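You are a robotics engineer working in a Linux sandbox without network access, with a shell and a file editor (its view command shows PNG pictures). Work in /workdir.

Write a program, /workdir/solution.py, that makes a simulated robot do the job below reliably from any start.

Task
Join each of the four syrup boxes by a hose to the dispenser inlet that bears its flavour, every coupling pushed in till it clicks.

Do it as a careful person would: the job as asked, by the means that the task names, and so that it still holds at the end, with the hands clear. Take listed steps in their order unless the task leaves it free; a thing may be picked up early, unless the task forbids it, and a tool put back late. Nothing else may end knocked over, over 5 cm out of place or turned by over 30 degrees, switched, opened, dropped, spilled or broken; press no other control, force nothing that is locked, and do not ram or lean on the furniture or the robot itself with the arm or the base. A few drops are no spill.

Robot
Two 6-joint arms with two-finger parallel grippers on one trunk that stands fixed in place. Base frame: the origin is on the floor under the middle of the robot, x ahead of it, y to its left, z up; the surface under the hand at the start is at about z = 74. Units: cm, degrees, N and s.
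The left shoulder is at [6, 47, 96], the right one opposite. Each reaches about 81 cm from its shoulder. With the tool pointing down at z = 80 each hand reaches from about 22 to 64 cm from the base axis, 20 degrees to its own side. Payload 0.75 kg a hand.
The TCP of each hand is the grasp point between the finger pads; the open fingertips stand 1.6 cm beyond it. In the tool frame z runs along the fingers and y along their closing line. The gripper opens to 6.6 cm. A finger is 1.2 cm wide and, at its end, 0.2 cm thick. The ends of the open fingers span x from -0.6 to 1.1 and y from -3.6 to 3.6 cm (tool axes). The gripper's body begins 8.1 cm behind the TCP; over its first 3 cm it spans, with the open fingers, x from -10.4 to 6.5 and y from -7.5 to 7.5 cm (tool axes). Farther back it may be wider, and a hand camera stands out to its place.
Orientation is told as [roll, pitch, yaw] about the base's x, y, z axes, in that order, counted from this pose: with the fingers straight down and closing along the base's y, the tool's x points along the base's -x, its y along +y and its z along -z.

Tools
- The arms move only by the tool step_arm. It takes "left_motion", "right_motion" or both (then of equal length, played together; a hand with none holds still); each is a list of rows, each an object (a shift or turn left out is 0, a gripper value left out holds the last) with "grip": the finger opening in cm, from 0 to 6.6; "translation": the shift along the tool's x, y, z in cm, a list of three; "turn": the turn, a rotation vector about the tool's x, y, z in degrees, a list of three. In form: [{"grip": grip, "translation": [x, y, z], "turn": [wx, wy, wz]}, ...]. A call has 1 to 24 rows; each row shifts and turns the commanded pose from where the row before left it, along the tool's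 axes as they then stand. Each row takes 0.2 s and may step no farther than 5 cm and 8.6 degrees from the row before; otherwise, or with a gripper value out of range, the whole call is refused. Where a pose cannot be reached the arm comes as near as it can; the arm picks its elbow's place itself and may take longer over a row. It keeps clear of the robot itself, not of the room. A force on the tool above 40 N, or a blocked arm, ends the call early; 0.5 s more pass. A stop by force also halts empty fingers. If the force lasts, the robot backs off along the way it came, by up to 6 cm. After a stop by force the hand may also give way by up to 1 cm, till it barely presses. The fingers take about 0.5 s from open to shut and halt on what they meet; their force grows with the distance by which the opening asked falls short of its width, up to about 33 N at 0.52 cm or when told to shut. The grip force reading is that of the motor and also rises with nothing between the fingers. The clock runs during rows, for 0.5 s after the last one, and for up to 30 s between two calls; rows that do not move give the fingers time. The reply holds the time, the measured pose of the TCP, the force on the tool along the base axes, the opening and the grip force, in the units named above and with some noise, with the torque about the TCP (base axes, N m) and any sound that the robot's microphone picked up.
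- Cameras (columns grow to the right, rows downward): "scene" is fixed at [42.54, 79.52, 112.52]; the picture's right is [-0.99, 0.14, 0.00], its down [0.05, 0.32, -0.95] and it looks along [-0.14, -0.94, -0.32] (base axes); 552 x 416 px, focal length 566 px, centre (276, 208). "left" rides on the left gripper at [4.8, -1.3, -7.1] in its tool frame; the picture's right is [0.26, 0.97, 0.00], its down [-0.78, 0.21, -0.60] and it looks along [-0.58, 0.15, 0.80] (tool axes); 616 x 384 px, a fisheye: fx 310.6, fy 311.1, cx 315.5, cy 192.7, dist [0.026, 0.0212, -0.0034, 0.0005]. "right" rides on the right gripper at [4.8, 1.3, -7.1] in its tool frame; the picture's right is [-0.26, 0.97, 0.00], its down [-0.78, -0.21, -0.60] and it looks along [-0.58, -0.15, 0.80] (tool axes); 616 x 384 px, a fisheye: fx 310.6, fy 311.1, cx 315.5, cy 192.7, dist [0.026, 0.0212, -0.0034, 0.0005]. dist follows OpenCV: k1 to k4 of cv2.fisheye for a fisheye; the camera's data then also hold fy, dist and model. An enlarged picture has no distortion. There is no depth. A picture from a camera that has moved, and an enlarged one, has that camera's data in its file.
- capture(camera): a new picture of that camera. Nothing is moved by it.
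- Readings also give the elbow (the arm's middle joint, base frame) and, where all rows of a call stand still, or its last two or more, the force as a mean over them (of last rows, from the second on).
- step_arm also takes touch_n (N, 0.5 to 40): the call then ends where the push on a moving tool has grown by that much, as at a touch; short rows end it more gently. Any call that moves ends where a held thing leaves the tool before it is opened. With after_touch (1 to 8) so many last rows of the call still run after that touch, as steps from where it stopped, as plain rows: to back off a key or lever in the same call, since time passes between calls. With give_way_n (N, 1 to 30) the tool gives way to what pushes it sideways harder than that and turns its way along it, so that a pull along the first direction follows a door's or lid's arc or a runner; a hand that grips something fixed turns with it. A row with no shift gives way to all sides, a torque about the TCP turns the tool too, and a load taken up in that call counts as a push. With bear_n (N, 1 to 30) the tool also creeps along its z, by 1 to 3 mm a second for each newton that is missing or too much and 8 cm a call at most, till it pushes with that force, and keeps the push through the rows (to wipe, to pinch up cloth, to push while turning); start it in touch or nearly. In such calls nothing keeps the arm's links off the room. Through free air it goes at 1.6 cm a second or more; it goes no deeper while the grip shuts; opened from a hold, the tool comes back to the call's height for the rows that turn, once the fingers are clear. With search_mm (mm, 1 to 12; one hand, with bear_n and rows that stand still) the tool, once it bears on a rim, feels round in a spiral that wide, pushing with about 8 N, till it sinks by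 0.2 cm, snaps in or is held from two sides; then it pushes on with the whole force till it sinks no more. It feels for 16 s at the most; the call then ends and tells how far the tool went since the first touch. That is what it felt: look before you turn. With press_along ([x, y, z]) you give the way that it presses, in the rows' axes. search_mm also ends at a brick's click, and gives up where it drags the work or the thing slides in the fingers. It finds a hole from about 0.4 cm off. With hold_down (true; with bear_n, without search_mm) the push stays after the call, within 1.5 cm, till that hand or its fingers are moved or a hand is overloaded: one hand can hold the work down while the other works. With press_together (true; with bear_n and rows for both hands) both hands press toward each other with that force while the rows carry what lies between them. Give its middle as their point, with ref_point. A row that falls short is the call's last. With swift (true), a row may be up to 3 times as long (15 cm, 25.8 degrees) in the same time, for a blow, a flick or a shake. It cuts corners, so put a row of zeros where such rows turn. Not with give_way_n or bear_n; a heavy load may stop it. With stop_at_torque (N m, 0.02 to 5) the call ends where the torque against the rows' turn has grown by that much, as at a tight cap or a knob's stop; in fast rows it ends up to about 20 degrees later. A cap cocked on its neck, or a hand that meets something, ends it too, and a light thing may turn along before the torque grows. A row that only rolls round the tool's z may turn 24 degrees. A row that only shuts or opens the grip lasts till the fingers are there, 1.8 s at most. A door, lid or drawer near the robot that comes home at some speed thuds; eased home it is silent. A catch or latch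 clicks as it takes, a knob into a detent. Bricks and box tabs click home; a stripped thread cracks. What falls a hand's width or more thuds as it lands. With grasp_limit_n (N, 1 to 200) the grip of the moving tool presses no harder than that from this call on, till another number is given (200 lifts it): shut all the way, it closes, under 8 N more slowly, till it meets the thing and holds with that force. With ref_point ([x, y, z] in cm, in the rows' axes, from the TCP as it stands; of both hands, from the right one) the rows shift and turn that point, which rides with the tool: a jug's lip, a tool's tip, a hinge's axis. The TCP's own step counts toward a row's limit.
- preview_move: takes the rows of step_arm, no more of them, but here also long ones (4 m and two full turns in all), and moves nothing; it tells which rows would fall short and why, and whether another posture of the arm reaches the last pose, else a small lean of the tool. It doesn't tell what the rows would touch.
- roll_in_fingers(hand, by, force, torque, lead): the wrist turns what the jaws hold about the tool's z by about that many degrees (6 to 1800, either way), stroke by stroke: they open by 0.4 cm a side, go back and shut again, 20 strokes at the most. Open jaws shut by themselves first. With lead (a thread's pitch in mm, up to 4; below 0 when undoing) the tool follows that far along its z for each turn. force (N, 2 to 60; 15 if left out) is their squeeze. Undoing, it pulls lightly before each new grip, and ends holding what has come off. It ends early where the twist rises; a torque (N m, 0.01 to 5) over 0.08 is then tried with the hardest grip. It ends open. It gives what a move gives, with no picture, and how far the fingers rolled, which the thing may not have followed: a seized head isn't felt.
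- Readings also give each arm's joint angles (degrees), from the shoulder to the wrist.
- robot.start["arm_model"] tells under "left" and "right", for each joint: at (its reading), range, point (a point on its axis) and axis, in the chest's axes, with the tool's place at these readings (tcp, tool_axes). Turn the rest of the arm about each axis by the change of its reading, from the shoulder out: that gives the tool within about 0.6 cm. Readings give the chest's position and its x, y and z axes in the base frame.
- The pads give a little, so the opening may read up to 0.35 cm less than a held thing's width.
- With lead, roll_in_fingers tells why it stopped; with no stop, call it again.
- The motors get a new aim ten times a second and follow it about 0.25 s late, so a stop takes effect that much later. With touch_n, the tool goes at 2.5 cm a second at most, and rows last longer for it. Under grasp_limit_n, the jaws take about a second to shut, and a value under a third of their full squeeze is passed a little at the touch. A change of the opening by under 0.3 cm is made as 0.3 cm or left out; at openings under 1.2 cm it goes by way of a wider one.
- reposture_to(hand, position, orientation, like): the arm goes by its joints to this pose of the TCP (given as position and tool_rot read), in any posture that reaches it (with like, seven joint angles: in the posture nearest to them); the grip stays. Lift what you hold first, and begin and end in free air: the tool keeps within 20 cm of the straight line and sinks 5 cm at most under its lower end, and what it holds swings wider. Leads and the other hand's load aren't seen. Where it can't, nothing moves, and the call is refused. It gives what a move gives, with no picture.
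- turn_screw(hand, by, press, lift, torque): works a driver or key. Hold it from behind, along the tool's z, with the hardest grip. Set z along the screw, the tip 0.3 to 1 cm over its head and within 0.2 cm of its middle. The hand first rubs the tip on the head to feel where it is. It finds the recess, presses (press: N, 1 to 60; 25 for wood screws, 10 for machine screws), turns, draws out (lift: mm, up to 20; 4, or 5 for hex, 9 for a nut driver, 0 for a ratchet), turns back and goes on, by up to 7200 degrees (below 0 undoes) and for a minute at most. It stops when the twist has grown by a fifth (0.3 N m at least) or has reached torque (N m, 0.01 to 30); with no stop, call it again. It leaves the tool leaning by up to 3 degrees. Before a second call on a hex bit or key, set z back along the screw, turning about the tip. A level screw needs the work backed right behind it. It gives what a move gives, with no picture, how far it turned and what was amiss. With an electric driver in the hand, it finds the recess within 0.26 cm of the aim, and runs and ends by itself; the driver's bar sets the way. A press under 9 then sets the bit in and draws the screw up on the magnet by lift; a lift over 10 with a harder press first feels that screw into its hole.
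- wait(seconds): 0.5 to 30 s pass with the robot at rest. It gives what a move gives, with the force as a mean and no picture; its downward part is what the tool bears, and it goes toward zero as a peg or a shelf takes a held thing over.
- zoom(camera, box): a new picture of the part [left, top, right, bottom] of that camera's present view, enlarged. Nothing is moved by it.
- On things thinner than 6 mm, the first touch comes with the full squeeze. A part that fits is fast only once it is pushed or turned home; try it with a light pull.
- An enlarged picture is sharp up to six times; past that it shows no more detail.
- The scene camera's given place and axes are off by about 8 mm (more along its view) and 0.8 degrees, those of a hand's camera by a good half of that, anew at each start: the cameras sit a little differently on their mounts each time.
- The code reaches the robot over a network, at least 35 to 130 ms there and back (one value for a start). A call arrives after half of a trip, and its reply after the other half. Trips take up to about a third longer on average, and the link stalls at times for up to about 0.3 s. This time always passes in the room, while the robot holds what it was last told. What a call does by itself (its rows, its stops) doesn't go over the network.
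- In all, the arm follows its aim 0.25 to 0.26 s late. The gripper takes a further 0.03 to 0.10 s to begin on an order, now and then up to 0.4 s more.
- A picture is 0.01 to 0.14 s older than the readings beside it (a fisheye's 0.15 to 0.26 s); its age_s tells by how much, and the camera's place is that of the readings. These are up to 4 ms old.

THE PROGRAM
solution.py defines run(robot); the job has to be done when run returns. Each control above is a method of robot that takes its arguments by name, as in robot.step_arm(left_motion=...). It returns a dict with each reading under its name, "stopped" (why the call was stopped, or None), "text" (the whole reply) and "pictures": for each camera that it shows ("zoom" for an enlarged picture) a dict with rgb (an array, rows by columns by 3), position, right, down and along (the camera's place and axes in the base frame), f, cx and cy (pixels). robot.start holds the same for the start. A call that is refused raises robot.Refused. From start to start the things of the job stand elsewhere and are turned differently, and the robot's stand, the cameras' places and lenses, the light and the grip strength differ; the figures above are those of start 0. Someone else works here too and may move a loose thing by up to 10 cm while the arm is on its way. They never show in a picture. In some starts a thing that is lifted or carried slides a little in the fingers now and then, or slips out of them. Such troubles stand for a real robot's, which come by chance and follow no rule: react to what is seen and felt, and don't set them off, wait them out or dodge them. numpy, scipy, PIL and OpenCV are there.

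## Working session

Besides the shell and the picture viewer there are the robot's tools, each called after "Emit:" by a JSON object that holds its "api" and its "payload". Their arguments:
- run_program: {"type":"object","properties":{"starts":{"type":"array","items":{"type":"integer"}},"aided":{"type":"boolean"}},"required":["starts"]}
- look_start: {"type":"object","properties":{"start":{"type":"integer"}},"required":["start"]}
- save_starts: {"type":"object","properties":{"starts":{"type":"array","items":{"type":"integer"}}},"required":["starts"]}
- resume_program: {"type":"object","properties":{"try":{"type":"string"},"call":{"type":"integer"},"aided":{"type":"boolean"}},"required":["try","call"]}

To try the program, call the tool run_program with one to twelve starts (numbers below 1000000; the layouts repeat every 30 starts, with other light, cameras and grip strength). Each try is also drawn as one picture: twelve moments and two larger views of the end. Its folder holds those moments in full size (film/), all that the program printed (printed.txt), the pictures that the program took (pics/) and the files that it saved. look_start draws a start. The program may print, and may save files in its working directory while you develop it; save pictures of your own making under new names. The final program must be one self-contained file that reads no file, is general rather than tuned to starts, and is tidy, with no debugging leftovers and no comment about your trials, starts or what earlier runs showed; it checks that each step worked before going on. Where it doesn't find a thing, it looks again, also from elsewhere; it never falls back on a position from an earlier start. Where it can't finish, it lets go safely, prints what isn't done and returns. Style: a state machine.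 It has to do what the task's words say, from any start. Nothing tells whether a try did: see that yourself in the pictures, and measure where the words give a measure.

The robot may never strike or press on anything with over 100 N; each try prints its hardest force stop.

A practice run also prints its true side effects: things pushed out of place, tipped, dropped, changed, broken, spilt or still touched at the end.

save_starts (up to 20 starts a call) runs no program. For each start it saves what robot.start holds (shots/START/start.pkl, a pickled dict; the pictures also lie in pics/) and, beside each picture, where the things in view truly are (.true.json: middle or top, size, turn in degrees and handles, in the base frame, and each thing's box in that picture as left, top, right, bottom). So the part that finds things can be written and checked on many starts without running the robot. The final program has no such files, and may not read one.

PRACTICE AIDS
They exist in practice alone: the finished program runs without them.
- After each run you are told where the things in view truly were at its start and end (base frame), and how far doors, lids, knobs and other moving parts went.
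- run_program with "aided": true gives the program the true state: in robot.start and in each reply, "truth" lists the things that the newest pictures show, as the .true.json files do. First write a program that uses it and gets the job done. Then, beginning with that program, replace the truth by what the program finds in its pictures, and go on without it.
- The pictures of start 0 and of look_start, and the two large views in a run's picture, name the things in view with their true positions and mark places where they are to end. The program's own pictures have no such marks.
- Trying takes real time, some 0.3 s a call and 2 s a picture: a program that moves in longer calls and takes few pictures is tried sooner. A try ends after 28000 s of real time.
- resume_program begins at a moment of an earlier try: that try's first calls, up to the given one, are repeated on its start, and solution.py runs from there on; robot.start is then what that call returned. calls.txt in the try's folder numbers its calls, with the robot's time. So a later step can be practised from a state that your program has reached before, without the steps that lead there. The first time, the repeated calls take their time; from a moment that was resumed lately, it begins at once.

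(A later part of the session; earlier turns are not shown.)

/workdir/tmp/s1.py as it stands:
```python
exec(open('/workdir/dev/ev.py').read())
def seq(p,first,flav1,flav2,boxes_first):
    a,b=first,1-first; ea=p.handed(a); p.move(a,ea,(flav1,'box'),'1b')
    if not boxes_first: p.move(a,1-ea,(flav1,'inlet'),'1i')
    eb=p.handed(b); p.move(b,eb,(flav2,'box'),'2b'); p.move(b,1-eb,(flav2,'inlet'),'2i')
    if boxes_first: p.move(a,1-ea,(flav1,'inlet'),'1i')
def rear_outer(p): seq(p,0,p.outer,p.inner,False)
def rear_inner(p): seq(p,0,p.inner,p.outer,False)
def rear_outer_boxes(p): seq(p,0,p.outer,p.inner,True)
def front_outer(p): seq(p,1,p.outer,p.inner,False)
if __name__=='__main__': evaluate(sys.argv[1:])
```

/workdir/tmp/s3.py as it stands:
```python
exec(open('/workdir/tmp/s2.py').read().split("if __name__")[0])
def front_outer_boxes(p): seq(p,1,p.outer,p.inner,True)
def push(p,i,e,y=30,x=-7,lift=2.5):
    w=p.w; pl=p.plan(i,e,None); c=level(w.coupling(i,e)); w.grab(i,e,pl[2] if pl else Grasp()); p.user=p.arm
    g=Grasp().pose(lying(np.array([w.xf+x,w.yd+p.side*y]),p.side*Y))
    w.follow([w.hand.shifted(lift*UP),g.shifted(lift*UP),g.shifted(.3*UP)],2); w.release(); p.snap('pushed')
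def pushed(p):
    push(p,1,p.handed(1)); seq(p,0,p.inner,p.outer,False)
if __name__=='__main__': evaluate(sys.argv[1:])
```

```bash
cd /workdir; cat dev/hs.py; echo ------; cat dev/ev.py
```

```text
"""A small hose model of my own, for comparing ways of moving the hoses. cm outside, SI inside."""
exec(open('/workdir/dev/off.py').read())
import mujoco
N = 18
PAR = dict(Lg=11., mc=20., twist=0.8, mu=0.9, muh=0.9, gap=6.4, damp=0.05)

def rest_shape(gap):
    """Nodes of the U: starts at the origin, runs along +x, turns left."""
    r = gap / 2; leg = (54 - np.pi * r) / 2; s = np.linspace(0, 54, N + 1); a = np.clip((s - leg) / r, 0, np.pi)
    P = np.c_[np.minimum(s, leg) + r * np.sin(a) - np.maximum(0, s - leg - np.pi * r), r * (1 - np.cos(a)), 0 * s]
    return P

def hose_xml(i, p):
    rho = 0.06; EI = (p['Lg'] / 100) ** 3 * rho * 9.81; P = rest_shape(p['gap']) / 100; L = 0.54 / N; k = EI / L
    def coupling(name, at, d):
        f = lambda s: ' '.join(f'{v:.5f}' for v in at + d * s / 100)
        m = p['mc'] / 100 * rho
        return (f'<geom type="capsule" size="0.0055" fromto="{f(0.3)} {f(1.2)}" mass="{0.05 * m}" class="h"/>'
                f'<geom type="cylinder" size="0.009" fromto="{f(1.0)} {f(4.2)}" mass="{0.8 * m}" class="h"/>'
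                f'<geom type="capsule" size="0.0038" fromto="{f(4.2)} {f(5.35)}" mass="{0.15 * m}" class="h"/>'
                f'<site name="{name}" pos="{f(5.7)}" xyaxes="{-d[0]} 0 0 0 {-d[0]} 0"/>')
    s = f'<body name="h{i}_0" pos="0 0 0"><freejoint/>'; ang = 0
    for j in range(N):
        d = P[j + 1] - P[j]; a = np.arctan2(d[1], d[0]); l = np.linalg.norm(d)
        if j:
            s += f'<body name="h{i}_{j}" pos="{prev:.5f} 0 0" euler="0 0 {a - ang}">'
            s += f'<joint type="ball" stiffness="{k}" damping="{k * p["damp"]}" armature="2e-6"/>'
        ang, prev = a, l
        s += f'<geom type="capsule" size="0.004" fromto="0 0 0 {l:.5f} 0 0" mass="{rho * L}" class="h"/>'
        if j == 0: s += coupling(f'c{i}0', np.zeros(3), -X)
        if j == N - 1: s += coupling(f'c{i}1', l * X, X) + f'<site name="e{i}" pos="{l} 0 0"/>'
    return s + '</body>' * N

def quat(R):
    x, y, z, w = Rotation.from_matrix(R).as_quat(); return np.array([w, x, y, z])

class World:
    DT = 0.004
    def __init__(self, sockets, count=2, par=None):
        p = self.par = {**PAR, **(par or {})}; self.sockets, self.count = sockets, count
        d = middle_of_inlets(sockets); self.xf, self.yd = d[:2]; self.edge = self.xf - 30
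        g = f'<geom type="box" pos="{(self.edge + 35) / 100} {self.yd / 100} 0.72" size="0.35 0.62 0.02" friction="{p["mu"]}" priority="1"/>'
        g += f'<geom type="box" pos="0.04 0 0.86" size="0.128 0.6 0.035"/><geom type="plane" size="2 2 1"/>'
        def block(l, a, b, w, top):
            c = l.at((a + b) / 2); return f'<geom type="box" pos="{c[0] / 100} {c[1] / 100} {(74 + top / 2) / 100}" size="{(b - a) / 200} {w / 100} {top / 200}" euler="0 0 {np.arctan2(l.axis[1], l.axis[0])}"/>'
        for (fl, kind), l in sockets.items():
            g += f'<geom type="cylinder" size="0.0125" fromto="{" ".join(str(v / 100) for v in np.r_[l.at(0.05), l.at(2.2)])}" contype="2" conaffinity="2"/>'
            if kind == 'box': g += block(l, 2.2, 23, 5.5, 11.5)
        g += block(Line(d, X), 2.2, 23, 11.5, 8.5) + block(Line(d, X), 7, 23, 11.5, 30)
        names = [f'{i}{e}' for i in range(count) for e in (0, 1)]
        xml = f'''<mujoco><compiler angle="radian"/><option timestep="{self.DT}" integrator="implicitfast" cone="elliptic" impratio="10" tolerance="1e-6" iterations="20"/>
        <default><geom solref="0.008 1" friction="0.6"/><default class="h"><geom friction="{p['muh']}" contype="3" conaffinity="3"/></default></default>
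        <worldbody>{g}{''.join(hose_xml(i, p) for i in range(count))}{''.join(f'<body name="m{n}" mocap="true"><site name="m{n}"/></body>' for n in names)}</worldbody>
        <equality>{''.join(f'<weld site1="m{n}" site2="c{n}" active="false" solref="0.008 1" solimp="0.99 0.999 0.001" torquescale="0.1"/>' for n in names)}</equality></mujoco>'''
        self.m = mujoco.MjModel.from_xml_string(xml); self.d = mujoco.MjData(self.m)
        self.bodies = [[self.m.body(f'h{i}_{j}').id for j in range(N)] for i in range(count)]
        self.plugged, self.film, self.pull = {}, None, 0

    def place(self, i, a, b, bend, tip=(0, 0), lift=0):
        """Lays hose i at rest with its couplings' middles near a and b and its bend toward `bend`."""
        a, b = np.array(a[:2]), np.array(b[:2]); mid = (a + b) / 2; u = unit(np.r_[np.array(bend[:2]) - mid, 0])
        R = axes_along(u).T @ turn(np.radians(tip[0]) * X); centre = np.r_[mid, 74.95 + lift] + 2.85 * u
        R = R @ turn(np.radians(tip[1]) * Y)
        adr = self.m.jnt_qposadr[self.m.body(f'h{i}_0').jntadr[0]]
        self.d.qpos[adr:adr + 7] = np.r_[(centre - R @ [0, self.par['gap'] / 2, 0]) / 100, quat(R)]
        mujoco.mj_forward(self.m, self.d)

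    def run(self, t):
        mujoco.mj_step(self.m, self.d, max(1, int(t / self.DT)))

    def settle(self):
        for _ in range(100):
            mujoco.mj_step(self.m, self.d); self.d.qvel *= 0.3
        self.run(0.6)

    def nodes(self, i):
        return np.vstack([self.d.xpos[self.bodies[i]], self.d.site(f'e{i}').xpos]) * 100

    def frame(self, i, e):
        s = self.d.site(f'c{i}{e}'); return Pose(s.xpos * 100, s.xmat.reshape(3, 3).copy())

    def coupling(self, i, e):
        f = self.frame(i, e); return Line(f.position, f.axes[:, 0])

    def set(self, i, e, f):
        self.d.mocap_pos[2 * i + e] = f.position / 100; self.d.mocap_quat[2 * i + e] = quat(f.axes)

    def grab(self, i, e, grasp):
        """Takes a coupling; it turns level in the fingers."""
        f = self.frame(i, e); c = self.coupling(i, e); level = unit(c.axis * LEVEL)
        self.set(i, e, f); self.d.eq_active[2 * i + e] = 1; self.key = i, e
        line = Line(c.at(3.3) - 3.3 * level, level); self.hand = grasp.pose(line); self.held = line.to_tool(self.hand)
        self.rel = Pose(self.hand.to_tool(f.position), self.hand.axes.T @ f.axes)
        self.rel2 = Pose(self.held.origin, self.hand.axes.T @ turn_between(c.axis, level) @ f.axes)
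        return self.hand

    def follow(self, poses, step=4.5):
        for goal in poses:
            a = self.hand; shift, spin = goal.position - a.position, turn_vector(a.axes.T @ goal.axes)
            t = 0.2 * (int(max(np.linalg.norm(shift) / step, np.linalg.norm(spin) / np.radians(1.8 * step))) + 1); n = int(t / 0.02)
            spins = turn(spin * (np.arange(1, n + 1) / n)[:, None])
            for k in range(n):
                h = Pose(a.position + shift * (k + 1) / n, a.axes @ spins[k])
                if self.rel2 is not None and k == min(5, n - 1): self.rel, self.rel2 = self.rel2, None
                self.set(*self.key, Pose(h.to_base(self.rel.position), h.axes @ self.rel.axes)); self.run(0.02)
            self.hand = goal
            ne = self.d.ne
            if ne: self.pull = max(self.pull, np.linalg.norm(self.d.efc_force[:ne].reshape(-1, 6)[:, :3], axis=1).max())

    def plug(self, key, roll=0):
        s = self.sockets[key]
        self.follow([plugging_pose(self.held, s, 4.5, roll)], 3); self.run(0.3)
        self.follow([plugging_pose(self.held, s, 0.1, roll)], 2); self.run(0.5); self.plugged[key] = self.key

    def release(self):
        i, e = self.key; self.d.eq_active[2 * i + e] = 0; self.run(1.5)

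    def draw(self, text='', side=0, k=3.2):
        lo, hi = (-62, 62) if not side else sorted((-22 * side, 62 * side))
        im = np.full((int(48 * k), int((hi - lo) * k), 3), (70, 100, 140), 'u1')
        px = lambda p: np.round(np.stack([(self.yd + hi - np.asarray(p)[..., 1]) * k, (self.xf + 8 - np.asarray(p)[..., 0]) * k], -1) * 8).astype('i4')
        im[int(38 * k):] = (120, 110, 80)
        for (fl, kind), l in self.sockets.items():
            cv2.line(im, px(l.origin), px(l.at(2.2)), (0, 0, 0), int(2.5 * k), 8, 3)
            cv2.line(im, px(l.at(5)), px(l.at(20)), (200, 160, 100), int(6 * k), 8, 3)
        segs = []
        for i in range(self.count):
            P = self.nodes(i); P = np.array([np.interp(np.arange(0, N + .01, .25), np.arange(N + 1), c) for c in P.T]).T
            col = [(255, 255, 255), (255, 220, 60), (120, 255, 255), (255, 160, 255)][i]
            segs += [(a[2] + b[2], a, b, col, 0.7) for a, b in zip(P, P[1:])]
            for e in (0, 1):
                c = self.coupling(i, e); segs += [(2 * c.at(3)[2], c.at(2.3), c.at(3.9), col, 1.7), (2 * c.at(3)[2], c.at(0.3), c.at(5.7), col, 0.7)]
        for z, a, b, col, w in sorted(segs, key=lambda s: s[0]):
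            f = 0.45 if z < 140 else np.clip(0.7 + (z - 148.8) / 6, 0.7, 1)
            cv2.line(im, px(a), px(b), tuple(int(c * f) for c in col), max(1, int(w * k)), cv2.LINE_AA, 3)
        cv2.putText(im, text, (3, im.shape[0] - 5), 0, 0.42, (255, 255, 0), 1)
        return im

def layout(start):
    """The sockets and the hoses (two couplings' middles and the bend) of a saved start."""
    T = {}
    for f in glob.glob(f'/workdir/shots/{start}/pics/*.true.json') + glob.glob(f'/workdir/runs/0*_start{start}/none'):
        for t in json.load(open(f))['things']: T[(t['name'], round(t['centre'][0]), round(t['centre'][1]))] = t
    things = list(T.values()); S = truth_marks([t for t in things if 'hose' not in t['name']])[1]
    if ('mint', 'inlet') not in S:
        yd = 5 * round([t for t in things if 'mat' in t['name']][0]['centre'][1] / 5); xf = 5 * round((max(l.origin[0] for l in S.values()) - 0.3) / 5) + 1.3
        for n, dy in zip(('mint', 'lemon', 'grape', 'peach'), (7.5, 2.5, -2.5, -7.5)): S[n, 'inlet'] = Line(np.array([xf, yd + dy, 78.2]), X)
    xf, yd, _ = middle_of_inlets(S)
    for n, dy in zip(('lemon', 'grape', 'mint', 'peach'), (34, 20, -20, -34)): S.setdefault((n, 'box'), Line(np.array([xf - 1, yd + dy, 78.2]), X))
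    H = {1: [], -1: []}
    for t in things:
        if t['name'] == 'syrup hose':
            K = np.array(t['corners']); K = K[np.argsort(abs(K[:, 1] - yd))]; u = unit((K[2] + K[3] - K[0] - K[1]) * LEVEL)
            H[int(np.sign(t['centre'][1] - yd))].append((K[0] - 2.85 * u, K[1] - 2.85 * u, (K[2] + K[3]) / 2))
    for side in H: H[side].sort(key=lambda h: h[0][0] + h[1][0])
    return S, H

def fake_survey(w):
    plugged = {k: plugged_in(w.sockets[k]) for k in w.plugged}
    return types.SimpleNamespace(sockets=w.sockets, plugged=plugged, obstacles=Obstacles(w.sockets, plugged), edge=w.edge, dispenser=np.array([w.xf, w.yd, 78.2]))

def do_lift(w):
    l = w.hand.shifted(2 * UP); w.follow([l, l.shifted(2 * w.held.to_base(w.hand).axis + UP), backed_off(l, 5).raised_to(CARRY_HEIGHT)], 2.5); w.run(0.4)

def do_carry(w, arm, key, roll=None):
    s = w.sockets[key]
    if roll is None: roll = (plugging_roll(arm, fake_survey(w), key, s, w.held, 0) or (0, 0))[1]
    axes = plugging_pose(w.held, s, 0, roll).axes
    for sight in ((-4.5, -7, 20), (-4.5, 7, 20), (-10, -9, 24), (-2, 9, 24)):
        pose = Pose(s.origin - axes @ (arm.camera + np.multiply(sight, [1, -arm.side, 1])), axes).raised_to(CARRY_HEIGHT)
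        if arm.reaches(pose): break
    w.follow(arm.route(w.hand, pose), 3.5); w.run(0.6)
    front = plugging_pose(w.held, s, 4.5, roll); w.follow(arm.route(w.hand, front.shifted(front.axes @ [0, -1.2 * arm.side, 0] + 0.7 * UP)), 3)
    w.plug(key, roll)
------
"""Plays strategies on my hose model."""
exec(open('/workdir/dev/hs.py').read())
from multiprocessing import Pool
from collections import Counter
note = lambda *a: None
LAY = {}
CROSS = {(1,-1),(3,1),(3,-1),(4,1),(6,-1),(9,-1),(10,-1),(12,-1),(13,-1),(14,1),(14,-1),(16,1),(16,-1),(19,1),(20,1),(21,-1),(22,-1),(23,-1),(27,1)}

def dense(P, k=4): return np.array([np.interp(np.arange(0, len(P) - .99, 1 / k), np.arange(len(P)), c) for c in P.T]).T

class TrueMap(HoseMap):
    def __init__(self, w):
        self.low, self.height = np.array([w.xf - 42, w.yd - 62]), 74.7; im = np.zeros((620, 270), 'u1')
        px = lambda p: np.round((np.asarray(p)[..., :2] - self.low) / self.CELL * 8 - 4).astype('i4')
        for i in range(w.count):
            cv2.polylines(im, [px(w.nodes(i))], False, 255, 4, 8, 3)
            for e in (0, 1):
                c = w.coupling(i, e); cv2.line(im, px(c.at(0.3)), px(c.at(5.7)), 255, 4, 8, 3)
                l = axes_along(unit(c.axis * LEVEL + 1e-6))[1] * 0.8
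                cv2.fillConvexPoly(im, px(np.array([c.at(1.5) + l, c.at(4.7) + l, c.at(4.7) - l, c.at(1.5) - l])), 255, 8, 3)
        self.white = cv2.GaussianBlur(im.astype('f4') / 255, (0, 0), 0.7)
        self.room = self.CELL * ndimage.distance_transform_edt(self.white < 0.6).astype('f4')

def true_survey(w, side):
    s = Survey.__new__(Survey); s.__dict__.update(fake_survey(w).__dict__); s.side = side; s.map = TrueMap(w); return s

def state(w, i, e):
    c = w.coupling(i, e); m = c.at(3.1)
    if m[2] < 73.5 or m[0] < w.edge: return 'fell'
    if m[2] > 77.2 or abs(c.axis[2]) > 0.33: return 'tilted'
    body = c.at(np.arange(1.5, 4.8, 0.5)[:, None])
    for j in range(w.count):
        P = dense(w.nodes(j), 6)
        if j == i: P = P[12:] if e == 0 else P[:-12]
        P = np.vstack([P] + [w.coupling(j, f).at(np.arange(0, 5.7, .5)[:, None]) for f in (0, 1) if (j, f) != (i, e)])
        P = P[P[:, 2] > m[2] + 0.4]
        if len(P) and cdist(P[:, :2], body[:, :2]).min() < 0.9: return 'covered'
    return 'open'

def level(c): return lying(c.at(3.1), unit(c.axis * LEVEL + 1e-9))

class Play:
    def __init__(self, st, side, seed, both=False):
        if st not in LAY: LAY[st] = layout(st), arms_of(st), {}
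        (S, H), self.arms, self.ways = LAY[st]; rng = self.rng = np.random.default_rng([st, side + 1, seed]); self.side, self.name = side, f'{st}{"L" if side > 0 else "R"}{seed}'
        self.w = w = World(S, 2, dict(Lg=rng.uniform(13, 19), mc=rng.uniform(15, 40), mu=rng.uniform(0.4, 0.95), muh=rng.uniform(0.6, 1.0)))
        for i, (a, b, bend) in enumerate(H[side]):
            j = rng.normal(0, 0.5, 3) * (seed > 0)
            w.place(i, a + j, b + j, bend + rng.normal(0, 1, 3) * (seed > 0), (rng.uniform(-3, 3), 0), lift=0.2)
        w.settle(); self.events, self.ims, self.arm = [], [], self.arms[side]
        self.outer, self.inner = ('lemon', 'grape') if side > 0 else ('peach', 'mint')
        self.snap('start')
    def snap(self, text): self.ims.append(self.w.draw(f'{self.name} {text}', self.side))
    def end(self, i, front): return int((self.w.coupling(i, 1).origin[0] > self.w.coupling(i, 0).origin[0]) == front)
    def handed(self, i):
        """The end from which the hose curves toward the inlets."""
        d = np.diff(self.w.nodes(i) * LEVEL, axis=0); return int(self.side * np.cross(d[:-1], d[1:])[:, 2].sum() < 0)
    def plugging(self, key):
        if key not in self.ways:
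            s = fake_survey(self.w); r = {(a.side, t): plugging_roll(a, s, key, s.sockets[key], nominal_hold(t), 1) for a in self.arms.values() for t in (25, 35)}
            self.ways[key] = {k: v for k, v in r.items() if v}
        return self.ways[key]
    def plan(self, i, e, key):
        """The best (cost, arm, grasp, direct) or None."""
        s = true_survey(self.w, self.side); c = level(self.w.coupling(i, e)); W = self.plugging(key) if key else {}; least = min([v[0] for v in W.values()] + [99]); plans = []
        for cost, arm, G, direct in [(v[0] - least, self.arms[a], [g for g in PLUGGING_GRASPS if g.tilt == t], True) for (a, t), v in W.items()] + [(8, a, SHIFTING_GRASPS, False) for a in self.arms.values()]:
            if plans and cost > min(p[0] for p in plans): continue
            if np.linalg.norm(c.origin - arm.shoulder) > 80: continue
            f = best_grasp(arm, s, c, G, [])
            if f: plans.append((cost + f[0], arm, f[1], direct, f[1].clutter(s.map, c)))
        self.survey = s
        return min(plans, key=lambda p: p[0], default=None)
    def take(self, i, e, key, tag):
        st = state(self.w, i, e)
        if st == 'fell': self.events.append(tag + ':fell'); self.snap(tag + ' fell'); raise Setback
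        p = self.plan(i, e, key)
        bad = st if st != 'open' else 'nograsp' if p is None else 'crowded' if p[4] > 0.3 else None
        if bad: self.events.append(f'{tag}:{bad}'); self.snap(f'{tag} {bad}')
        if p is None: p = 0, self.arm, Grasp(), False, 0
        self.before = level(self.w.coupling(i, e)); self.w.grab(i, e, p[2]); do_lift(self.w); self.grasp, self.user = p[2], p[1]
        return p[3]
    def lay(self, place, g):
        goal = g.pose(place); above = goal.raised_to(91); w = self.w
        w.follow(self.user.route(w.hand, above) + [goal.shifted(3 * UP), goal.shifted(0.3 * UP)], 3); w.run(0.3); w.release()
    def move(self, i, e, key, tag, carry=None):
        w = self.w
        for n in range(1, 5):
            if self.take(i, e, key, tag + 's' * (n > 1)):
                (carry or self.carry)(key); self.snap(tag)
                if w.pull > 4: self.events.append(tag + ':pull'); w.pull = 0
                return
            W = self.plugging(key); taker = self.arms[min(W, key=W.get)[0]]; anchor = next((self.survey.plugged[k] for k in w.plugged if k[0] == key[0]), None)
            self.events.append(f'shift{n}')
            self.lay(*resting_place(self.survey, self.user, self.grasp, taker, min(2 * n + 1, 8), self.before, anchor)); self.snap(tag + ' shifted')
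        self.events.append(tag + ':stuck'); raise Setback
    def carry(self, key): do_carry(self.w, self.user, key)

def run_one(job):
    name, st, side, seed = job; p = Play(st, side, seed)
    try: globals()[name](p)
    except Setback as e:
        if e.args: p.events.append('x:' + e.args[0][:20])
    if any(':' in e for e in p.events): pickle.dump([cv2.imencode('.jpg', i)[1] for i in p.ims], open(f'/workdir/tmp/ev/{name}_{p.name}.pkl', 'wb'))
    return job, p.name, p.events

def evaluate(names, seeds=(0,), cases=None):
    os.makedirs('/workdir/tmp/ev', exist_ok=True)
    for name in names:
        t = time.time(); jobs = [(name, st, side, s) for st, side in cases or [(st, side) for st in range(30) for side in (1, -1)] for s in seeds]
        with Pool(2) as pool: R = pool.map(run_one, jobs, 2)
        for grp, sel in (('apart', False), ('crossed', True)):
            Q = [r for r in R if (r[0][1:3] in CROSS) == sel]; bad = [r for r in Q if any(':' in e for e in r[2])]
            if Q: print(name, grp, f'{len(bad)}/{len(Q)} troubled', dict(sorted(Counter(e for r in Q for e in r[2]).items())), '\n     ', ' '.join(r[1] + '!' * any('fell' in e or 'stuck' in e or 'pull' in e for e in r[2]) for r in bad)[:420], flush=True)
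        print(f'   {time.time() - t:.0f} s', flush=True)

def view(name, cases, cols=7):
    ims = []
    for c in cases:
        I = [cv2.imdecode(i, 1) for i in pickle.load(open(f'/workdir/tmp/ev/{name}_{c}.pkl', 'rb'))][:cols]; ims += I + [0 * I[0]] * (cols - len(I))
    sheet(ims, cols, '/workdir/tmp/v.png', 153)
```

```bash
cd /workdir; sed -i 's/\.split("if __name__")\[0\]/.rsplit("if __name__",1)[0]/' tmp/s2.py tmp/s3.py; export OMP_NUM_THREADS=1 OPENBLAS_NUM_THREADS=1; timeout 570 python3 tmp/s3.py pushed rear_outer_boxes 2>&1 | tail -30
```

```text
pushed apart 18/41 troubled {'1b:fell': 1, '1b:pull': 5, '1i:pull': 1, '2b:crowded': 7, '2b:nograsp': 3, '2b:pull': 3, '2i:nograsp': 2, 'shift1': 37, 'shift2': 7} 
      0L0! 1L0! 2L0! 2R0 5L0! 5R0 10L0! 11L0! 12L0 13L0 17R0! 22L0 23L0 25L0 26R0 27R0! 29L0! 29R0
pushed crossed 16/19 troubled {'1b:covered': 1, '1b:crowded': 2, '1i:pull': 1, '2b:covered': 1, '2b:crowded': 2, '2b:nograsp': 5, '2b:pull': 1, '2bs:covered': 1, '2bs:crowded': 2, '2i:covered': 5, '2i:nograsp': 2, '2i:pull': 1, '2i:stuck': 1, '2is:nograsp': 3, 'shift1': 21, 'shift2': 2, 'shift3': 1, 'shift4': 1} 
      1R0 3L0! 3R0 4L0 6R0 10R0! 12R0! 13R0 14L0 14R0 16L0 19L0 20L0 21R0 22R0! 27L0
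   259 s
rear_outer_boxes apart 27/41 troubled {'1b:fell': 1, '1i:covered': 23, '1i:fell': 1, '1i:pull': 2, '2b:pull': 4, '2bs:crowded': 1, 'shift1': 39, 'shift2': 4} 
      0R0! 2L0! 4R0 5L0 5R0 6L0 7L0 8R0 9L0 10L0! 11L0 11R0! 13L0 15L0 18R0 19R0 20R0 22L0! 23L0 24R0! 25L0 25R0 26R0 27R0! 28L0! 28R0 29L0
rear_outer_boxes crossed 9/19 troubled {'1b:crowded': 1, '1i:covered': 4, '2b:nograsp': 1, '2b:pull': 3, '2bs:crowded': 2, '2i:covered': 2, '2i:crowded': 1, '2i:stuck': 2, '2is:tilted': 2, 'shift1': 15, 'shift2': 4, 'shift3': 2, 'shift4': 2} 
      3L0! 4L0! 6R0! 9R0! 12R0 13R0! 14R0 16L0 16R0
   229 s
```

```bash
cd /workdir; cat dev/parts/g_job.py dev/parts/e_plan.py
```

```text
# ------------------------------------------------------------------ the job

class Job:
    """A state machine: each state is a method that returns the next one.

    A hose goes to its box first and is then traced from there to its other end, which goes to the inlet.
    A coupling that no one hand can both pick and plug is first laid down where one can.
    """
    MOST_ROUNDS = 45

    def __init__(self, robot):
        self.robot = robot
        self.arms = {arm.side: arm for arm in (Arm(robot, 'left'), Arm(robot, 'right'))}
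        self.corrections = {side: np.eye(3) for side in self.arms}
        self.sockets, self.side_of, self.order, self.plugged = {}, {}, [], set()
        self.rounds = self.attempt = 0
        self.arm = self.taker = self.survey = self.target = self.hint = None
        self.coupling = self.grasp = self.held = self.socket = self.roll = self.after_pick = self.tug = None
        self.start_afresh()

    def start_afresh(self):
        """Forgets what went wrong with the last target."""
        self.failed_grasps, self.phantoms, self.covered, self.failed_ways = [], [], [], []
        self.shifts, self.doubts, self.doubtful = 0, 0, False

    def run(self):
        state = self.find_the_sockets
        while state is not None:
            note(f'[{max(a.reply["time"] for a in self.arms.values()):.0f}]', state.__name__)
            try:
                state = state()
            except (Setback, self.robot.Refused) as trouble:
                note('SETBACK', state.__name__, trouble)
                self.attempt += 1
                state = self.recover(state, trouble)

    def recover(self, failed, trouble):
        """The state that follows on a setback."""
        if failed in (self.go_to_coupling, self.pick):
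            self.failed_grasps.append((self.coupling, self.grasp))
        if isinstance(trouble, Covered):
            self.covered.append(self.coupling)
        if failed in (self.carry, self.insert):
            self.failed_ways.append((self.arm, self.grasp.tilt))
            if self.arm.opening > 0.3 and not isinstance(trouble, Stuck):
                return self.put_down
        if failed == self.release:
            return self.look if self.order else self.find_the_sockets
        return None if failed == self.finish else self.release

    def use(self, arm):
        """Makes this the working arm, with the other out of its way."""
        if arm is not self.arm:
            other = self.arms[-arm.side]
            other.travel(Pose(np.array([30, 42 * other.side, 104]), hand_axes(X, 0)))
            self.arm = arm

    def survey_side(self, side):
        self.use(self.arms[side])
        pictures = look_over(self.arm, middle_of_inlets(self.sockets)[1], self.attempt)
        keep('survey', pictures, self, side)
        self.survey = Survey(side, pictures, self.corrections[side], self.sockets, self.plugged)
        self.sockets = self.survey.sockets

    def amend(self, surveyed, found):
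        """Lets what the hand has found from nearby correct this survey and the later ones of its side."""
        self.survey.amend(surveyed, found)
        self.corrections[self.survey.side], self.sockets = self.survey.correction, self.survey.sockets

    @property
    def anchor(self):
        """The socket that holds the other end of the hose for the target, or None."""
        return next((key for key in self.plugged if key[0] == self.target[0]), None)

    def candidates(self):
        """The hoses whose ends may serve for the target, the best first."""
        survey, begun = self.survey, {flavour for flavour, _ in self.plugged} | {self.target[0]}
        spare_hose = any(side == survey.side and flavour not in begun for flavour, side in self.side_of.items())
        hoses = survey.far_ends(self.anchor, self.hint, spare_hose) if self.anchor else survey.first_ends(spare_hose)
        for i, (path, end, cost) in enumerate(hoses):
            misses = sum(distance(end, place) < 3 for place in self.phantoms)
            hoses[i] = Hose(path, end, cost + 8 * (1 - survey.certainty(end)) * misses)
        hoses.sort(key=lambda hose: hose.cost)
        note('  ends', *[f'{cost:.1f}@{end.at(3)[:2]}' for _, end, cost in hoses[:4]])
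        keep('ends', self, hoses)
        self.doubtful = bool(self.anchor and spare_hose and self.doubts < 3 and len(hoses) > 1 and hoses[1].cost - hoses[0].cost < 4)
        return hoses

    # ---- states

    def find_the_sockets(self):
        self.rounds += 1
        if self.rounds > 4:
            return self.finish
        found = {}
        for side, arm in self.arms.items():
            self.use(arm)
            found[side] = find_sockets(socket_map(look_over(arm, 0, self.attempt)))
        both = [key for key in found[1] if key in found[-1] and key[1] == 'inlet']
        offset = np.median([found[1][key].origin - found[-1][key].origin for key in both], 0)
        middle = middle_of_inlets({**found[1], **found[-1]})[1]
        for key in itertools.product(FLAVOURS, ('box', 'inlet')):
            lines = [(side, sockets[key].shifted(-side * offset / 2)) for side, sockets in found.items() if key in sockets]
            if not lines:
                raise Setback(f'the {key[0]} {key[1]} is not to be seen')
            side, self.sockets[key] = max(lines, key=lambda item: item[0] * (item[1].origin[1] - middle))
        return self.settle_the_order

    def settle_the_order(self):
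        middle = middle_of_inlets(self.sockets)[1]
        aside = {flavour: self.sockets[flavour, 'box'].origin[1] - middle for flavour in FLAVOURS}
        self.side_of = {flavour: int(np.sign(aside[flavour])) for flavour in FLAVOURS}
        # First the side whose hoses have to change hands, while there is room for that; on each side the outer box first.
        flavours = sorted(FLAVOURS, key=lambda flavour: (aside[flavour] * (middle + 2) > 0, -abs(aside[flavour])))
        self.order = list(itertools.product(flavours, ('box', 'inlet')))
        return self.look

    def look(self):
        self.rounds += 1
        self.target = next((key for key in self.order if key not in self.plugged), None)
        if self.target is None or self.rounds > self.MOST_ROUNDS:
            return self.finish
        self.survey_side(self.side_of[self.target[0]])
        if self.survey.empty_sockets():
            note('EMPTY', self.survey.empty_sockets())
            self.plugged -= self.survey.empty_sockets()
            return self.look
        return self.choose

    def choose(self):
        """Settles which hand takes which coupling how, and whether that goes to the socket or to another place first."""
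        survey, hoses = self.survey, self.candidates()
        self.doubts += self.doubtful
        if self.doubtful and self.doubts == 1:
            raise Setback('it is not clear which coupling ends the hose')
        plugging = {(arm, tilt): plugging_roll(arm, survey, self.target, self.sockets[self.target], nominal_hold(tilt), 1)
                    for arm in self.arms.values() for tilt in (25, 35)}
        plugging = {way: found[0] + 2 * self.failed_ways.count(way) for way, found in plugging.items() if found is not None}
        note('  target', self.target, {(a.name, t): round(c, 1) for (a, t), c in plugging.items()})
        if not plugging or not hoses:
            raise Setback('no coupling is to be seen' if plugging else 'no hand reaches the socket')
        self.taker, least = min(plugging, key=plugging.get)[0], min(plugging.values())
        ways = [(cost - least, arm, [grasp for grasp in PLUGGING_GRASPS if grasp.tilt == tilt], self.carry)
                for (arm, tilt), cost in plugging.items() if not self.doubtful]
        ways += [(8, arm, SHIFTING_GRASPS, self.put_down) for arm in self.arms.values()]
        plans = []
        for hose, (cost, arm, grasps, then) in itertools.product(hoses[:1] if self.anchor else hoses, ways):
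            found = best_grasp(arm, survey, hose.end, grasps, self.failed_grasps)
            if found is not None:
                cost += 20 * sum(distance(hose.end, place) < 3 or survey.certainty(hose.end) < 0.4 for place in self.covered)
                plans.append((hose.cost + cost + found[0], arm, hose.end, found[1], then))
        best = min(plans, key=lambda plan: plan[0], default=None)
        if best is None or best[0] > hoses[0].cost + 20:
            self.tug = best_tug(hoses[:3], self.arms.values(), survey, survey.plugged.get(self.anchor), self.failed_grasps)
            if self.tug is not None and (best is None or self.tug.cost + 14 < best[0]):
                best = self.tug.cost + 14, self.tug.arm, self.tug.stretch, self.tug.grasp, self.draw_free
        if best is None:
            raise Setback('no coupling can be grasped')
        cost, arm, self.coupling, self.grasp, self.after_pick = best
        note('  plan', cost, arm.name, self.coupling, self.grasp, self.after_pick.__name__, 'doubtful' * int(self.doubtful))
        keep('plan', self, arm)
        self.use(arm)
        return self.go_to_coupling

    def go_to_coupling(self):
        found = approach(self.arm, self.survey, self.coupling, self.grasp)
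        if not self.grasp.on_hose:
            if not self.anchor:
                hoses = self.survey.hoses_from(self.coupling)
                self.hint = Hint(hoses[0].end.shifted(found.origin - self.coupling.origin), 4) if hoses else None
            self.amend(self.coupling.at(COUPLING.middle), found.at(COUPLING.middle))
        self.coupling = found
        return self.pick

    def pick(self):
        self.held = take(self.arm, self.coupling, self.grasp)
        if not self.grasp.on_hose:
            lift(self.arm, self.held, self.grasp)
        return self.after_pick

    def draw_free(self):
        """Tugs at the hose. The next look tells what that has done; a further tug will take hold elsewhere."""
        self.failed_grasps.append((self.coupling, self.grasp))
        self.phantoms, self.covered, self.hint = self.phantoms + self.covered, [], Hint(self.tug.outcome, 3)
        pull(self.arm, self.tug)
        return self.release

    def carry(self):
        """Brings the coupling to above the socket, and finds the socket and the roll of the hand for it."""
        arm, (flavour, kind), guess = self.arm, self.target, self.sockets[self.target]
        way = plugging_roll(arm, self.survey, self.target, guess, nominal_hold(self.grasp.tilt), 0)
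        if way is None:
            raise Setback('the socket is out of reach')
        arm.renew_aim()
        self.held, self.socket = find_socket(arm, self.held, flavour, guess, way[1])
        check_grip(arm, self.grasp)
        note('  guess', self.socket.origin - guess.origin)
        if kind == 'inlet':
            self.amend(guess.origin, self.socket.origin)
        else:
            self.sockets[self.target] = Line(np.r_[self.socket.origin[:2], SOCKET_HEIGHT], unit(self.socket.axis * LEVEL))
        way = plugging_roll(arm, self.survey, self.target, self.socket, self.held, 0)
        note('  roll', way, 'place', -self.held.origin @ self.held.axis, 'tilt', tilt_of(self.held))
        if way is None or -self.held.origin @ self.held.axis < 2.45 or tilt_of(self.held) > 45:
            raise Setback('the coupling cannot be plugged in as it lies in the fingers')
        self.roll = way[1]
        return self.insert

    def insert(self):
        plugging = Plugging(self.arm, self.held, self.socket, self.target[0], self.roll)
        plugging.rehearse()
        for _ in range(3):
            plugging.line_up()
            if plugging.press_home():
                self.plugged.add(self.target)
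                self.start_afresh()
                note('PLUGGED', self.target)
                return self.release
        raise Setback('the coupling does not click')

    def put_down(self):
        arm, survey = self.arm, self.survey
        if arm.pose.position[2] < CARRY_HEIGHT - 3:
            back = arm.aim.shifted(3 * self.held.to_base(arm.aim).axis)
            arm.follow([back, back.raised_to(CARRY_HEIGHT)], step=2)
        self.shifts += 1
        place, laying = resting_place(survey, arm, self.grasp, self.taker, min(2 * self.shifts + 1, 8),
                                      self.coupling, survey.plugged.get(self.anchor))
        self.hint = Hint(place, 0 if self.doubtful else 20)
        lay_down(arm, place, laying)
        return self.release

    def release(self):
        let_go(self.arm)
        return self.look if self.order else self.find_the_sockets

    def finish(self):
        for side in self.arms:
            self.use(self.arms[side])
        keep('final', self)
        for flavour, kind in itertools.product(FLAVOURS, ('box', 'inlet')):
            if (flavour, kind) not in self.plugged:
                print(f'Not done: no coupling has clicked into the {flavour} {kind}.')


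def run(robot):
    Job(robot).run()

# ------------------------------------------------------------------ the survey of one side of the table

def plugged_in(socket):
    """The coupling that sits home in a socket."""
    return Line(socket.at(STEM_LENGTH), -socket.axis)


def middle_of_inlets(sockets):
    return np.mean([line.origin for (_, kind), line in sockets.items() if kind == 'inlet'], 0)


def look_over(arm, middle, attempt):
    """Pictures of the arm's side of the table, all from one spot; each attempt has another."""
    x, y, z = [(31, 19, 109), (34, 24, 108), (28, 15, 107), (28, 24, 110)][attempt % 4]
    spot, pictures = np.array([x, middle + y * arm.side, z]), []
    for pitch in np.radians([-31, -17, -3, 11, 25]):
        axes = turn(-pitch * Y) @ hand_axes(heading(np.radians(-15 * arm.side)), 0)
        arm.travel(Pose(spot - axes @ arm.camera, axes), grip=6.6)
        if not arm.calibrated:
            arm.calibrate_camera()
        pictures.append(arm.picture())
    join_views(pictures)
    return pictures


def socket_map(pictures):
    middle = pictures[0].eye[1]
    return Map(pictures, (35, middle - 46), (72, middle + 46), SOCKET_HEIGHT)


class Survey:
    """The sockets and hoses on one side of the table, from pictures that are turned by a `correction` first."""

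    def __init__(self, side, pictures, correction, sockets, plugged):
        self.side, self.pictures, self.sockets, self.keys = side, pictures, sockets, set(plugged)
        self.correction = np.eye(3)
        self.read(correction)

    def read(self, correction):
        self.correction = correction @ self.correction
        for picture in self.pictures:
            picture.axes = picture.axes @ correction.T
        self.sockets, self.seen = track_sockets(socket_map(self.pictures), self.sockets)
        self.dispenser = middle_of_inlets(self.sockets)
        middle = self.dispenser + [-15, 18 * self.side, 0]
        self.map = HoseMap(self.pictures, middle - [27, 42, 0], middle + [27, 42, 0])
        self.edge = self.table_edge()
        self.plugged = {key: plugged_in(self.sockets[key]) for key in self.keys}
        self.obstacles = Obstacles(self.sockets, self.plugged)
< truncated lines 299-373 >
...._replace(cost=UNTRACED + UNLIKENESS * (1 - self.map.score(coupling))) for coupling in own]

        def left_over(*used):
            return 12 * sum(self.certainty(coupling) for coupling in own if not any(same_coupling(coupling, end) for end in used))

        ends = []
        for hose in hoses:
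            accounts = [way.cost + UNLIKENESS * (1 - self.map.score(start)) + 0.5 * (cdist(way.path, hose.path).min(1) < 0.6).sum()
                        + left_over(hose.end, start, way.end)
                        for start, way in ways if not (same_coupling(start, hose.end) or same_coupling(way.end, hose.end))]
            end = next((coupling for coupling in self.loose if same_coupling(coupling, hose.end)), hose.end)
            cost = hose.cost + min(accounts + [UNTRACED * spare_hose + left_over(hose.end)])
            ends.append(Hose(hose.path, end, cost - (hint.weight * np.exp(-(distance(hint.place, end) / 6) ** 2) if hint else 0)))
        return best_for_each_end(ends)


def best_for_each_end(hoses):
    hoses = sorted(hoses, key=lambda hose: hose.cost)
    return [hose for i, hose in enumerate(hoses) if not any(same_coupling(hose.end, other.end) for other in hoses[:i])]


class Hint(NamedTuple):
    """Where the free end of a hose was last known to lie, and how much that counts."""
    place: Line
    weight: float


def distance(a, b):
    """How far two couplings lie apart."""
    return np.linalg.norm((a.at(COUPLING.middle) - b.at(COUPLING.middle))[:2])


# ------------------------------------------------------------------ room for the hand

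def hand_points(opening):
    """Points all over the hand, in the tool's axes."""
    fingers = [(x, side * (opening / 2 + y), z) for share in np.linspace(0, 1, 9) for side in (1, -1)
               for x, y, z in [(-0.2 - 2.1 * share, 0.2 + 2.8 * share, 1.67 - 7.2 * share),
                               (0.8 + 1.9 * share, 0.2 + 2.8 * share, 1.67 - 7.2 * share)]]
    return np.concatenate([fingers, HAND_BODY])


class Obstacles:
    """The boxes, the dispenser, the sockets and the plugged couplings, as upright blocks along the sockets' axes."""
    # From, to (along the axis), half the width, and the height of the top above the table.
    SPOUT, PLUG = (0, SOCKET_LENGTH, 1.4, 5.7), (STEM_LENGTH - COUPLING_LENGTH, 0, 0.9, 5.1)
    BODIES = {'box': [(SOCKET_LENGTH, 24, 5.5, 11.5)], 'inlet': [(SOCKET_LENGTH, 24, 4, 8.5), (7, 24, 4, 30)]}

    def __init__(self, sockets, plugged):
        blocks = [(key, size) for key in sockets for size in [self.SPOUT] + self.BODIES[key[1]] + [self.PLUG] * (key in plugged)]
        self.spouts = [key if size is self.SPOUT else None for key, size in blocks]
        self.first, self.last, self.half_width, self.top = np.array([size for _, size in blocks]).T
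        self.frames = np.array([axes_along(sockets[key].axis)[:2] for key, _ in blocks])
        self.origins = np.array([sockets[key].origin for key, _ in blocks])

    def clearance(self, points, but=None):
        """The least distance of the points from the blocks; the spout `but` does not count."""
        along, aside = np.einsum('pbk,bik->ipb', points[:, None] - self.origins, self.frames)
        beyond = np.array([np.maximum(self.first - along, along - self.last), np.abs(aside) - self.half_width,
                           points[:, 2:] - TABLE - self.top])
        distances = np.linalg.norm(np.maximum(beyond, 0), axis=0) + np.minimum(beyond.max(0), 0)
        return distances[:, [but is None or key != but for key in self.spouts]].min()

    def hand_clearance(self, pose, opening, but=None):
        return self.clearance(pose.to_base(hand_points(opening)), but)


# ------------------------------------------------------------------ planning

class Grasp(NamedTuple):
    """How the fingers take a lying coupling: `place` cm from its tip, facing its tip or else `backward`.

    A stretch of hose is taken like a coupling that would lie in its place.
    """
    place: float = 3.3
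    tilt: float = 25
    roll: float = 0
    opening: float = 3.4
    backward: bool = False
    on_hose: bool = False

    def upward(self, coupling):
        return -hand_axes(coupling.axis if self.backward else -coupling.axis, 0, self.roll)[:, 2]

    def pose(self, coupling):
        """Where the TCP is when the lower fingertip just reaches the surface that the coupling lies on."""
        tilt, roll = np.radians([self.tilt, self.roll])
        height = 1.67 * np.cos(tilt) + 0.3 * np.sin(tilt) + 0.5 * abs(np.sin(tilt))
        height += ((self.opening / 2 + 0.2) * abs(np.sin(roll)) - 0.9) / np.cos(roll)
        return Pose(coupling.at(self.place) + height * self.upward(coupling),
                    hand_axes(coupling.axis if self.backward else -coupling.axis, self.tilt, self.roll))

    def clutter(self, area, coupling):
        """How white the map is where the fingertips come down."""
        ahead = 0.012 * self.tilt * (1 if self.backward else -1)
        length, inner = (1.8, 0.95) if self.on_hose else (0.8, 1.45)
        lengths, widths = np.linspace(-length, length, 5) + self.place + ahead, np.linspace(inner, self.opening / 2 + 0.6, 4)
        zones = [coupling.origin + grid(lengths, side * widths, [0]) @ axes_along(coupling.axis) for side in (1, -1)]
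        return area.value(area.white, np.array(zones)).mean(1).sum() * (1 + 2 * self.on_hose)

    def awkwardness(self):
        if self.on_hose:
            return self.tilt / 20 + (self.roll / 8) ** 2 + 3.4 - self.opening
        return (2 * abs(self.place - 3.3) ** 0.5 + abs(self.tilt - 25) / 15 + (self.roll / 11) ** 2
                + 2.5 * (3.4 - self.opening) + 2 * self.backward)


ROLLS = (0, 10, -10, 18, -18)
PLUGGING_GRASPS = [Grasp(*values) for values in itertools.product((3.3, 2.9, 3.9), (25, 35), ROLLS, (3.4, 2.7))]
SHIFTING_GRASPS = [Grasp(*values) for values in itertools.product((3.3, 2.2, 4.1), (25, 0), ROLLS, (3.4, 2.7), (False, True))]
SHIFTING_GRASPS += [Grasp(3.3, tilt, roll, 2.5) for tilt in (25, 0) for roll in (27, -27)]
TUGGING_GRASPS = [Grasp(3.1, *values, True) for values in itertools.product((0, 20), (0, 10, -10), (3, 2.2), (False, True))]
TWIST, TUG_HEIGHT = 8, 2.5


def backed_off(pose, distance):
    return pose.shifted(pose.axes @ [0.2 * distance, 0, -distance])


def best_grasp(arm, survey, coupling, grasps, failures):
    """The cost and the best of these grasps, or None; those like one that has failed here cost more."""
    failed = [grasp for place, grasp in failures if distance(place, coupling) < 3]
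    costs = [grasp.awkwardness() + 10 * grasp.clutter(survey.map, coupling)
             + sum(2 + 4 * (grasp.place == other.place) for other in failed) for grasp in grasps]
    best = None
    for cost, grasp in sorted(zip(costs, grasps)):
        if best and cost > best[0]:
            break
        pose = grasp.pose(coupling)
        poses = [pose, backed_off(pose, 5), backed_off(pose, 5).raised_to(CARRY_HEIGHT)]
        if all(arm.reaches(each, spare=1.5) for each in poses):
            clearance = min(survey.obstacles.hand_clearance(each, grasp.opening) for each in poses)
            cost += 2 * max(0, 2 - clearance) ** 2
            if clearance > 0.4 and (best is None or cost < best[0]):
                best = cost, grasp
    return best


def tilt_of(held):
    """By how many degrees the hand leans back when the coupling that it holds is level."""
    return np.degrees(np.arctan2(-held.axis[2], held.axis[0]))


def plugging_pose(held, socket, gap, roll):
    """The pose that puts the tip of a coupling, held as given, `gap` before a socket."""
    axes = hand_axes(socket.axis, tilt_of(held), roll)
    axes = turn_between(axes @ -held.axis, socket.axis) @ axes
    return Pose(socket.at(-gap) - axes @ held.origin, axes)


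def plugging_roll(arm, survey, key, socket, held, spare):
    """The cost and the best roll of the hand for plugging, or None. `socket` is where the arm will find the socket."""
    options = []
    for roll in np.arange(-20, 36, 2.5) * -arm.side:
        twists = [plugging_pose(held, socket, -STEM_LENGTH - 0.4, roll + twist) for twist in (TWIST, -TWIST)]
        if all(arm.reaches(pose, spare) for pose in twists + [plugging_pose(held, socket, 5, roll)]):
            surveyed = [plugging_pose(held, survey.sockets[key], -STEM_LENGTH, roll + twist) for twist in (TWIST, -TWIST)]
            clearance = min(survey.obstacles.hand_clearance(pose, 2.2, but=key) for pose in surveyed)
            stretch = max(map(arm.stretch, twists))
            cost = (roll / 18) ** 2 + 2 * max(0, 1.5 - clearance) ** 2 + 0.1 * max(0, stretch + 4 - arm.REACH) ** 2
            options += [(cost, roll)] * int(clearance > 0.3 * spare - 0.3)
    return min(options, default=None)


def nominal_hold(tilt):
    coupling = Line(np.zeros(3), -X)
    return coupling.to_tool(Grasp(tilt=tilt).pose(coupling))


def resting_place(survey, arm, grasp, taker, spare, before, anchor):
    """Where and with which grasp `arm` can lay a coupling down: in the open, away from where it lay `before`,
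    and where `taker` reaches it with some to `spare`.

    A hose that is let go takes the shape of a V. Its ends point away from the V's bend, which should stay on the table.
    `anchor` is the coupling at the far end of the hose, if that is plugged in.
    """
    leg = 0.48 * HOSE_LENGTH
    rears = grid(np.arange(survey.edge + 5, survey.dispenser[0] - 10, 1.2),
                 survey.dispenser[1] + survey.side * np.arange(-18, 40, 1.2), [TABLE + 0.9])
    bends = (before if anchor is None else anchor).at(COUPLING_LENGTH + leg) * LEVEL + (TABLE + 0.9) * UP
    for _ in range(30):
        if anchor is not None:
            start = anchor.at(COUPLING_LENGTH) * LEVEL + (TABLE + 0.9) * UP
            bends = start + leg * unit(bends - start)
        bends = rears + leg * unit(bends - rears)
    axes = unit(bends - rears)
    costs = 1.2 * survey.map.crowding(rears - 2 * axes, axes) + 0.3 * np.maximum(0, survey.edge - bends[:, 0]) ** 2
    if anchor is not None:
        costs += np.maximum(0, np.linalg.norm(rears - start, axis=1) - 1.6 * leg) ** 2
    options = []
    for cost, rear, axis in zip(costs, rears, axes):
        place = Line(rear - COUPLING_LENGTH * axis, axis)
        cost += 0.1 * abs(distance(place, before) - 8)
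        cost += 2 * survey.exposure(place.at(COUPLING.middle) - X)
        cost += 0.15 * max(0, arm.stretch(grasp._replace(roll=0).pose(place)) - arm.REACH) ** 2
        # A coupling that is let go swings a little.
        stretch = max(taker.stretch(Grasp().pose(lying(place.at(COUPLING.middle), swung))) for swung in axes_near(axis, (-20, 20)))
        options.append((cost + 0.15 * max(0, stretch + spare - taker.REACH) ** 2, place))
    for cost, place in sorted(options, key=lambda option: option[0])[:400]:
        for laying in (grasp._replace(roll=roll, opening=2.7) for roll in ROLLS):
            pose = laying.pose(place)
            if (all(arm.reaches(each, spare=1) for each in (pose, pose.raised_to(CARRY_HEIGHT + 2)))
                    and min(survey.obstacles.hand_clearance(each, 3.4) for each in (pose, Grasp().pose(place))) > 2.5):
                note('  rest', cost, place, laying)
                return place, laying
    raise Setback('there is no place to lay the coupling down')


def dragged(chain, shifts, turns):
    """The middles and axes of the coupling that ends a chain of points, after each shift and turn of the first link."""
    links = np.diff(chain, axis=0)
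    chains = np.repeat(chain[:, None], len(shifts), 1)
    for share in np.linspace(0.1, 1, 10):
        chains[0] = chain[0] + share * shifts
        chains[1] = chains[0] + turn(share * turns[:, None] * UP) @ links[0]
        for i in range(2, len(chain)):
            chains[i] = chains[i - 1] + np.linalg.norm(links[i - 1]) * unit(chains[i] - chains[i - 1])
    return chains[-1], unit(chains[-2] - chains[-1])


class Tug(NamedTuple):
    """A pull on a stretch of hose, by a shift and a turn, which should bring the hose's end to the `outcome`."""
    cost: float
    arm: Arm
    stretch: Line
    grasp: Grasp
    shift: np.ndarray
    rotation: np.ndarray
    outcome: Line


def tugs_on(hose, arms, survey, anchor, failures):
    """Yields ways to tug at a hose; `anchor` is the coupling at its far end, if that is plugged in."""
    chain = np.vstack([hose.path, hose.end.at(COUPLING.middle)]) * LEVEL
    for i in range(2 if anchor is None else 14, len(chain) - 3, 2):
        stretch = lying(chain[i], unit(chain[i - 2] - chain[i + 2]))
        if chain[i, 0] < survey.edge + 1 or survey.map.whiteness(stretch) < 0.5:
            continue
        places = chain[i] + grid(*[np.arange(-22, 23, 2.0)] * 2, [0])
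        ahead, aside = (places - survey.dispenser)[:, :2].T
        usable, turns = (survey.exposure(places) < 3) & (ahead < -9) & (np.abs(aside) < 52), np.zeros(len(places))
        if anchor is not None:
            # The plugged part has to stay slack; a short one swings about its socket.
            now, then = (points - anchor.at(COUPLING_LENGTH) * LEVEL for points in (chain[i], places))
            usable &= np.abs(np.linalg.norm(then, axis=1) - 0.68 * min(i, 28)) < 0.2 * i
            turns = np.arctan2(np.cross(now, then)[:, 2], then @ now) * np.clip((36 - i) / 12, 0, 1)
        shifts = places - chain[i]
        middles, axes = dragged(np.vstack([chain[i], chain[i + 4:-2:4], chain[-1]]), shifts, turns)
        ahead, aside = (middles - survey.dispenser)[:, :2].T
        costs = (1.5 * survey.map.crowding(middles, axes) + 3 * np.maximum(0, axes[:, 0]) + 0.15 * np.linalg.norm(shifts, axis=1)
                 + survey.exposure(middles - 2 * X) + np.maximum(0, ahead + 12) + np.maximum(0, abs(survey.side * aside - 15) - 25)
                 + np.maximum(0, 8 - np.linalg.norm(middles - chain[-1], axis=1)) + 0.12 * (len(chain) - i))
        for arm in arms:
            cost, grasp = best_grasp(arm, survey, stretch, TUGGING_GRASPS, failures) or (0, None)
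            for k in np.flatnonzero(usable)[np.argsort(costs[usable])][:40 if grasp else 0]:
                start, rotation = grasp.pose(stretch), turn(turns[k] * UP)
                pose = Pose(start.position + shifts[k], rotation @ start.axes)
                if (all(arm.reaches(each, spare=1.5) for each in (pose, pose.raised_to(CARRY_HEIGHT + 2)))
                        and np.abs(arm.solve(pose) - arm.solve(start)).max() < np.pi / 2
                        and survey.obstacles.hand_clearance(pose, 3.4) > 2):
                    yield Tug(hose.cost + cost + costs[k], arm, stretch, grasp, shifts[k], rotation, lying(middles[k], axes[k]))
                    break


def best_tug(hoses, *setting):
    """The best tug on the likeliest of these hoses that allows one, or None."""
    tugs = (min(tugs_on(hose, *setting), key=lambda tug: tug.cost, default=None) for hose in hoses)
    return next((tug for tug in tugs if tug is not None), None)
```

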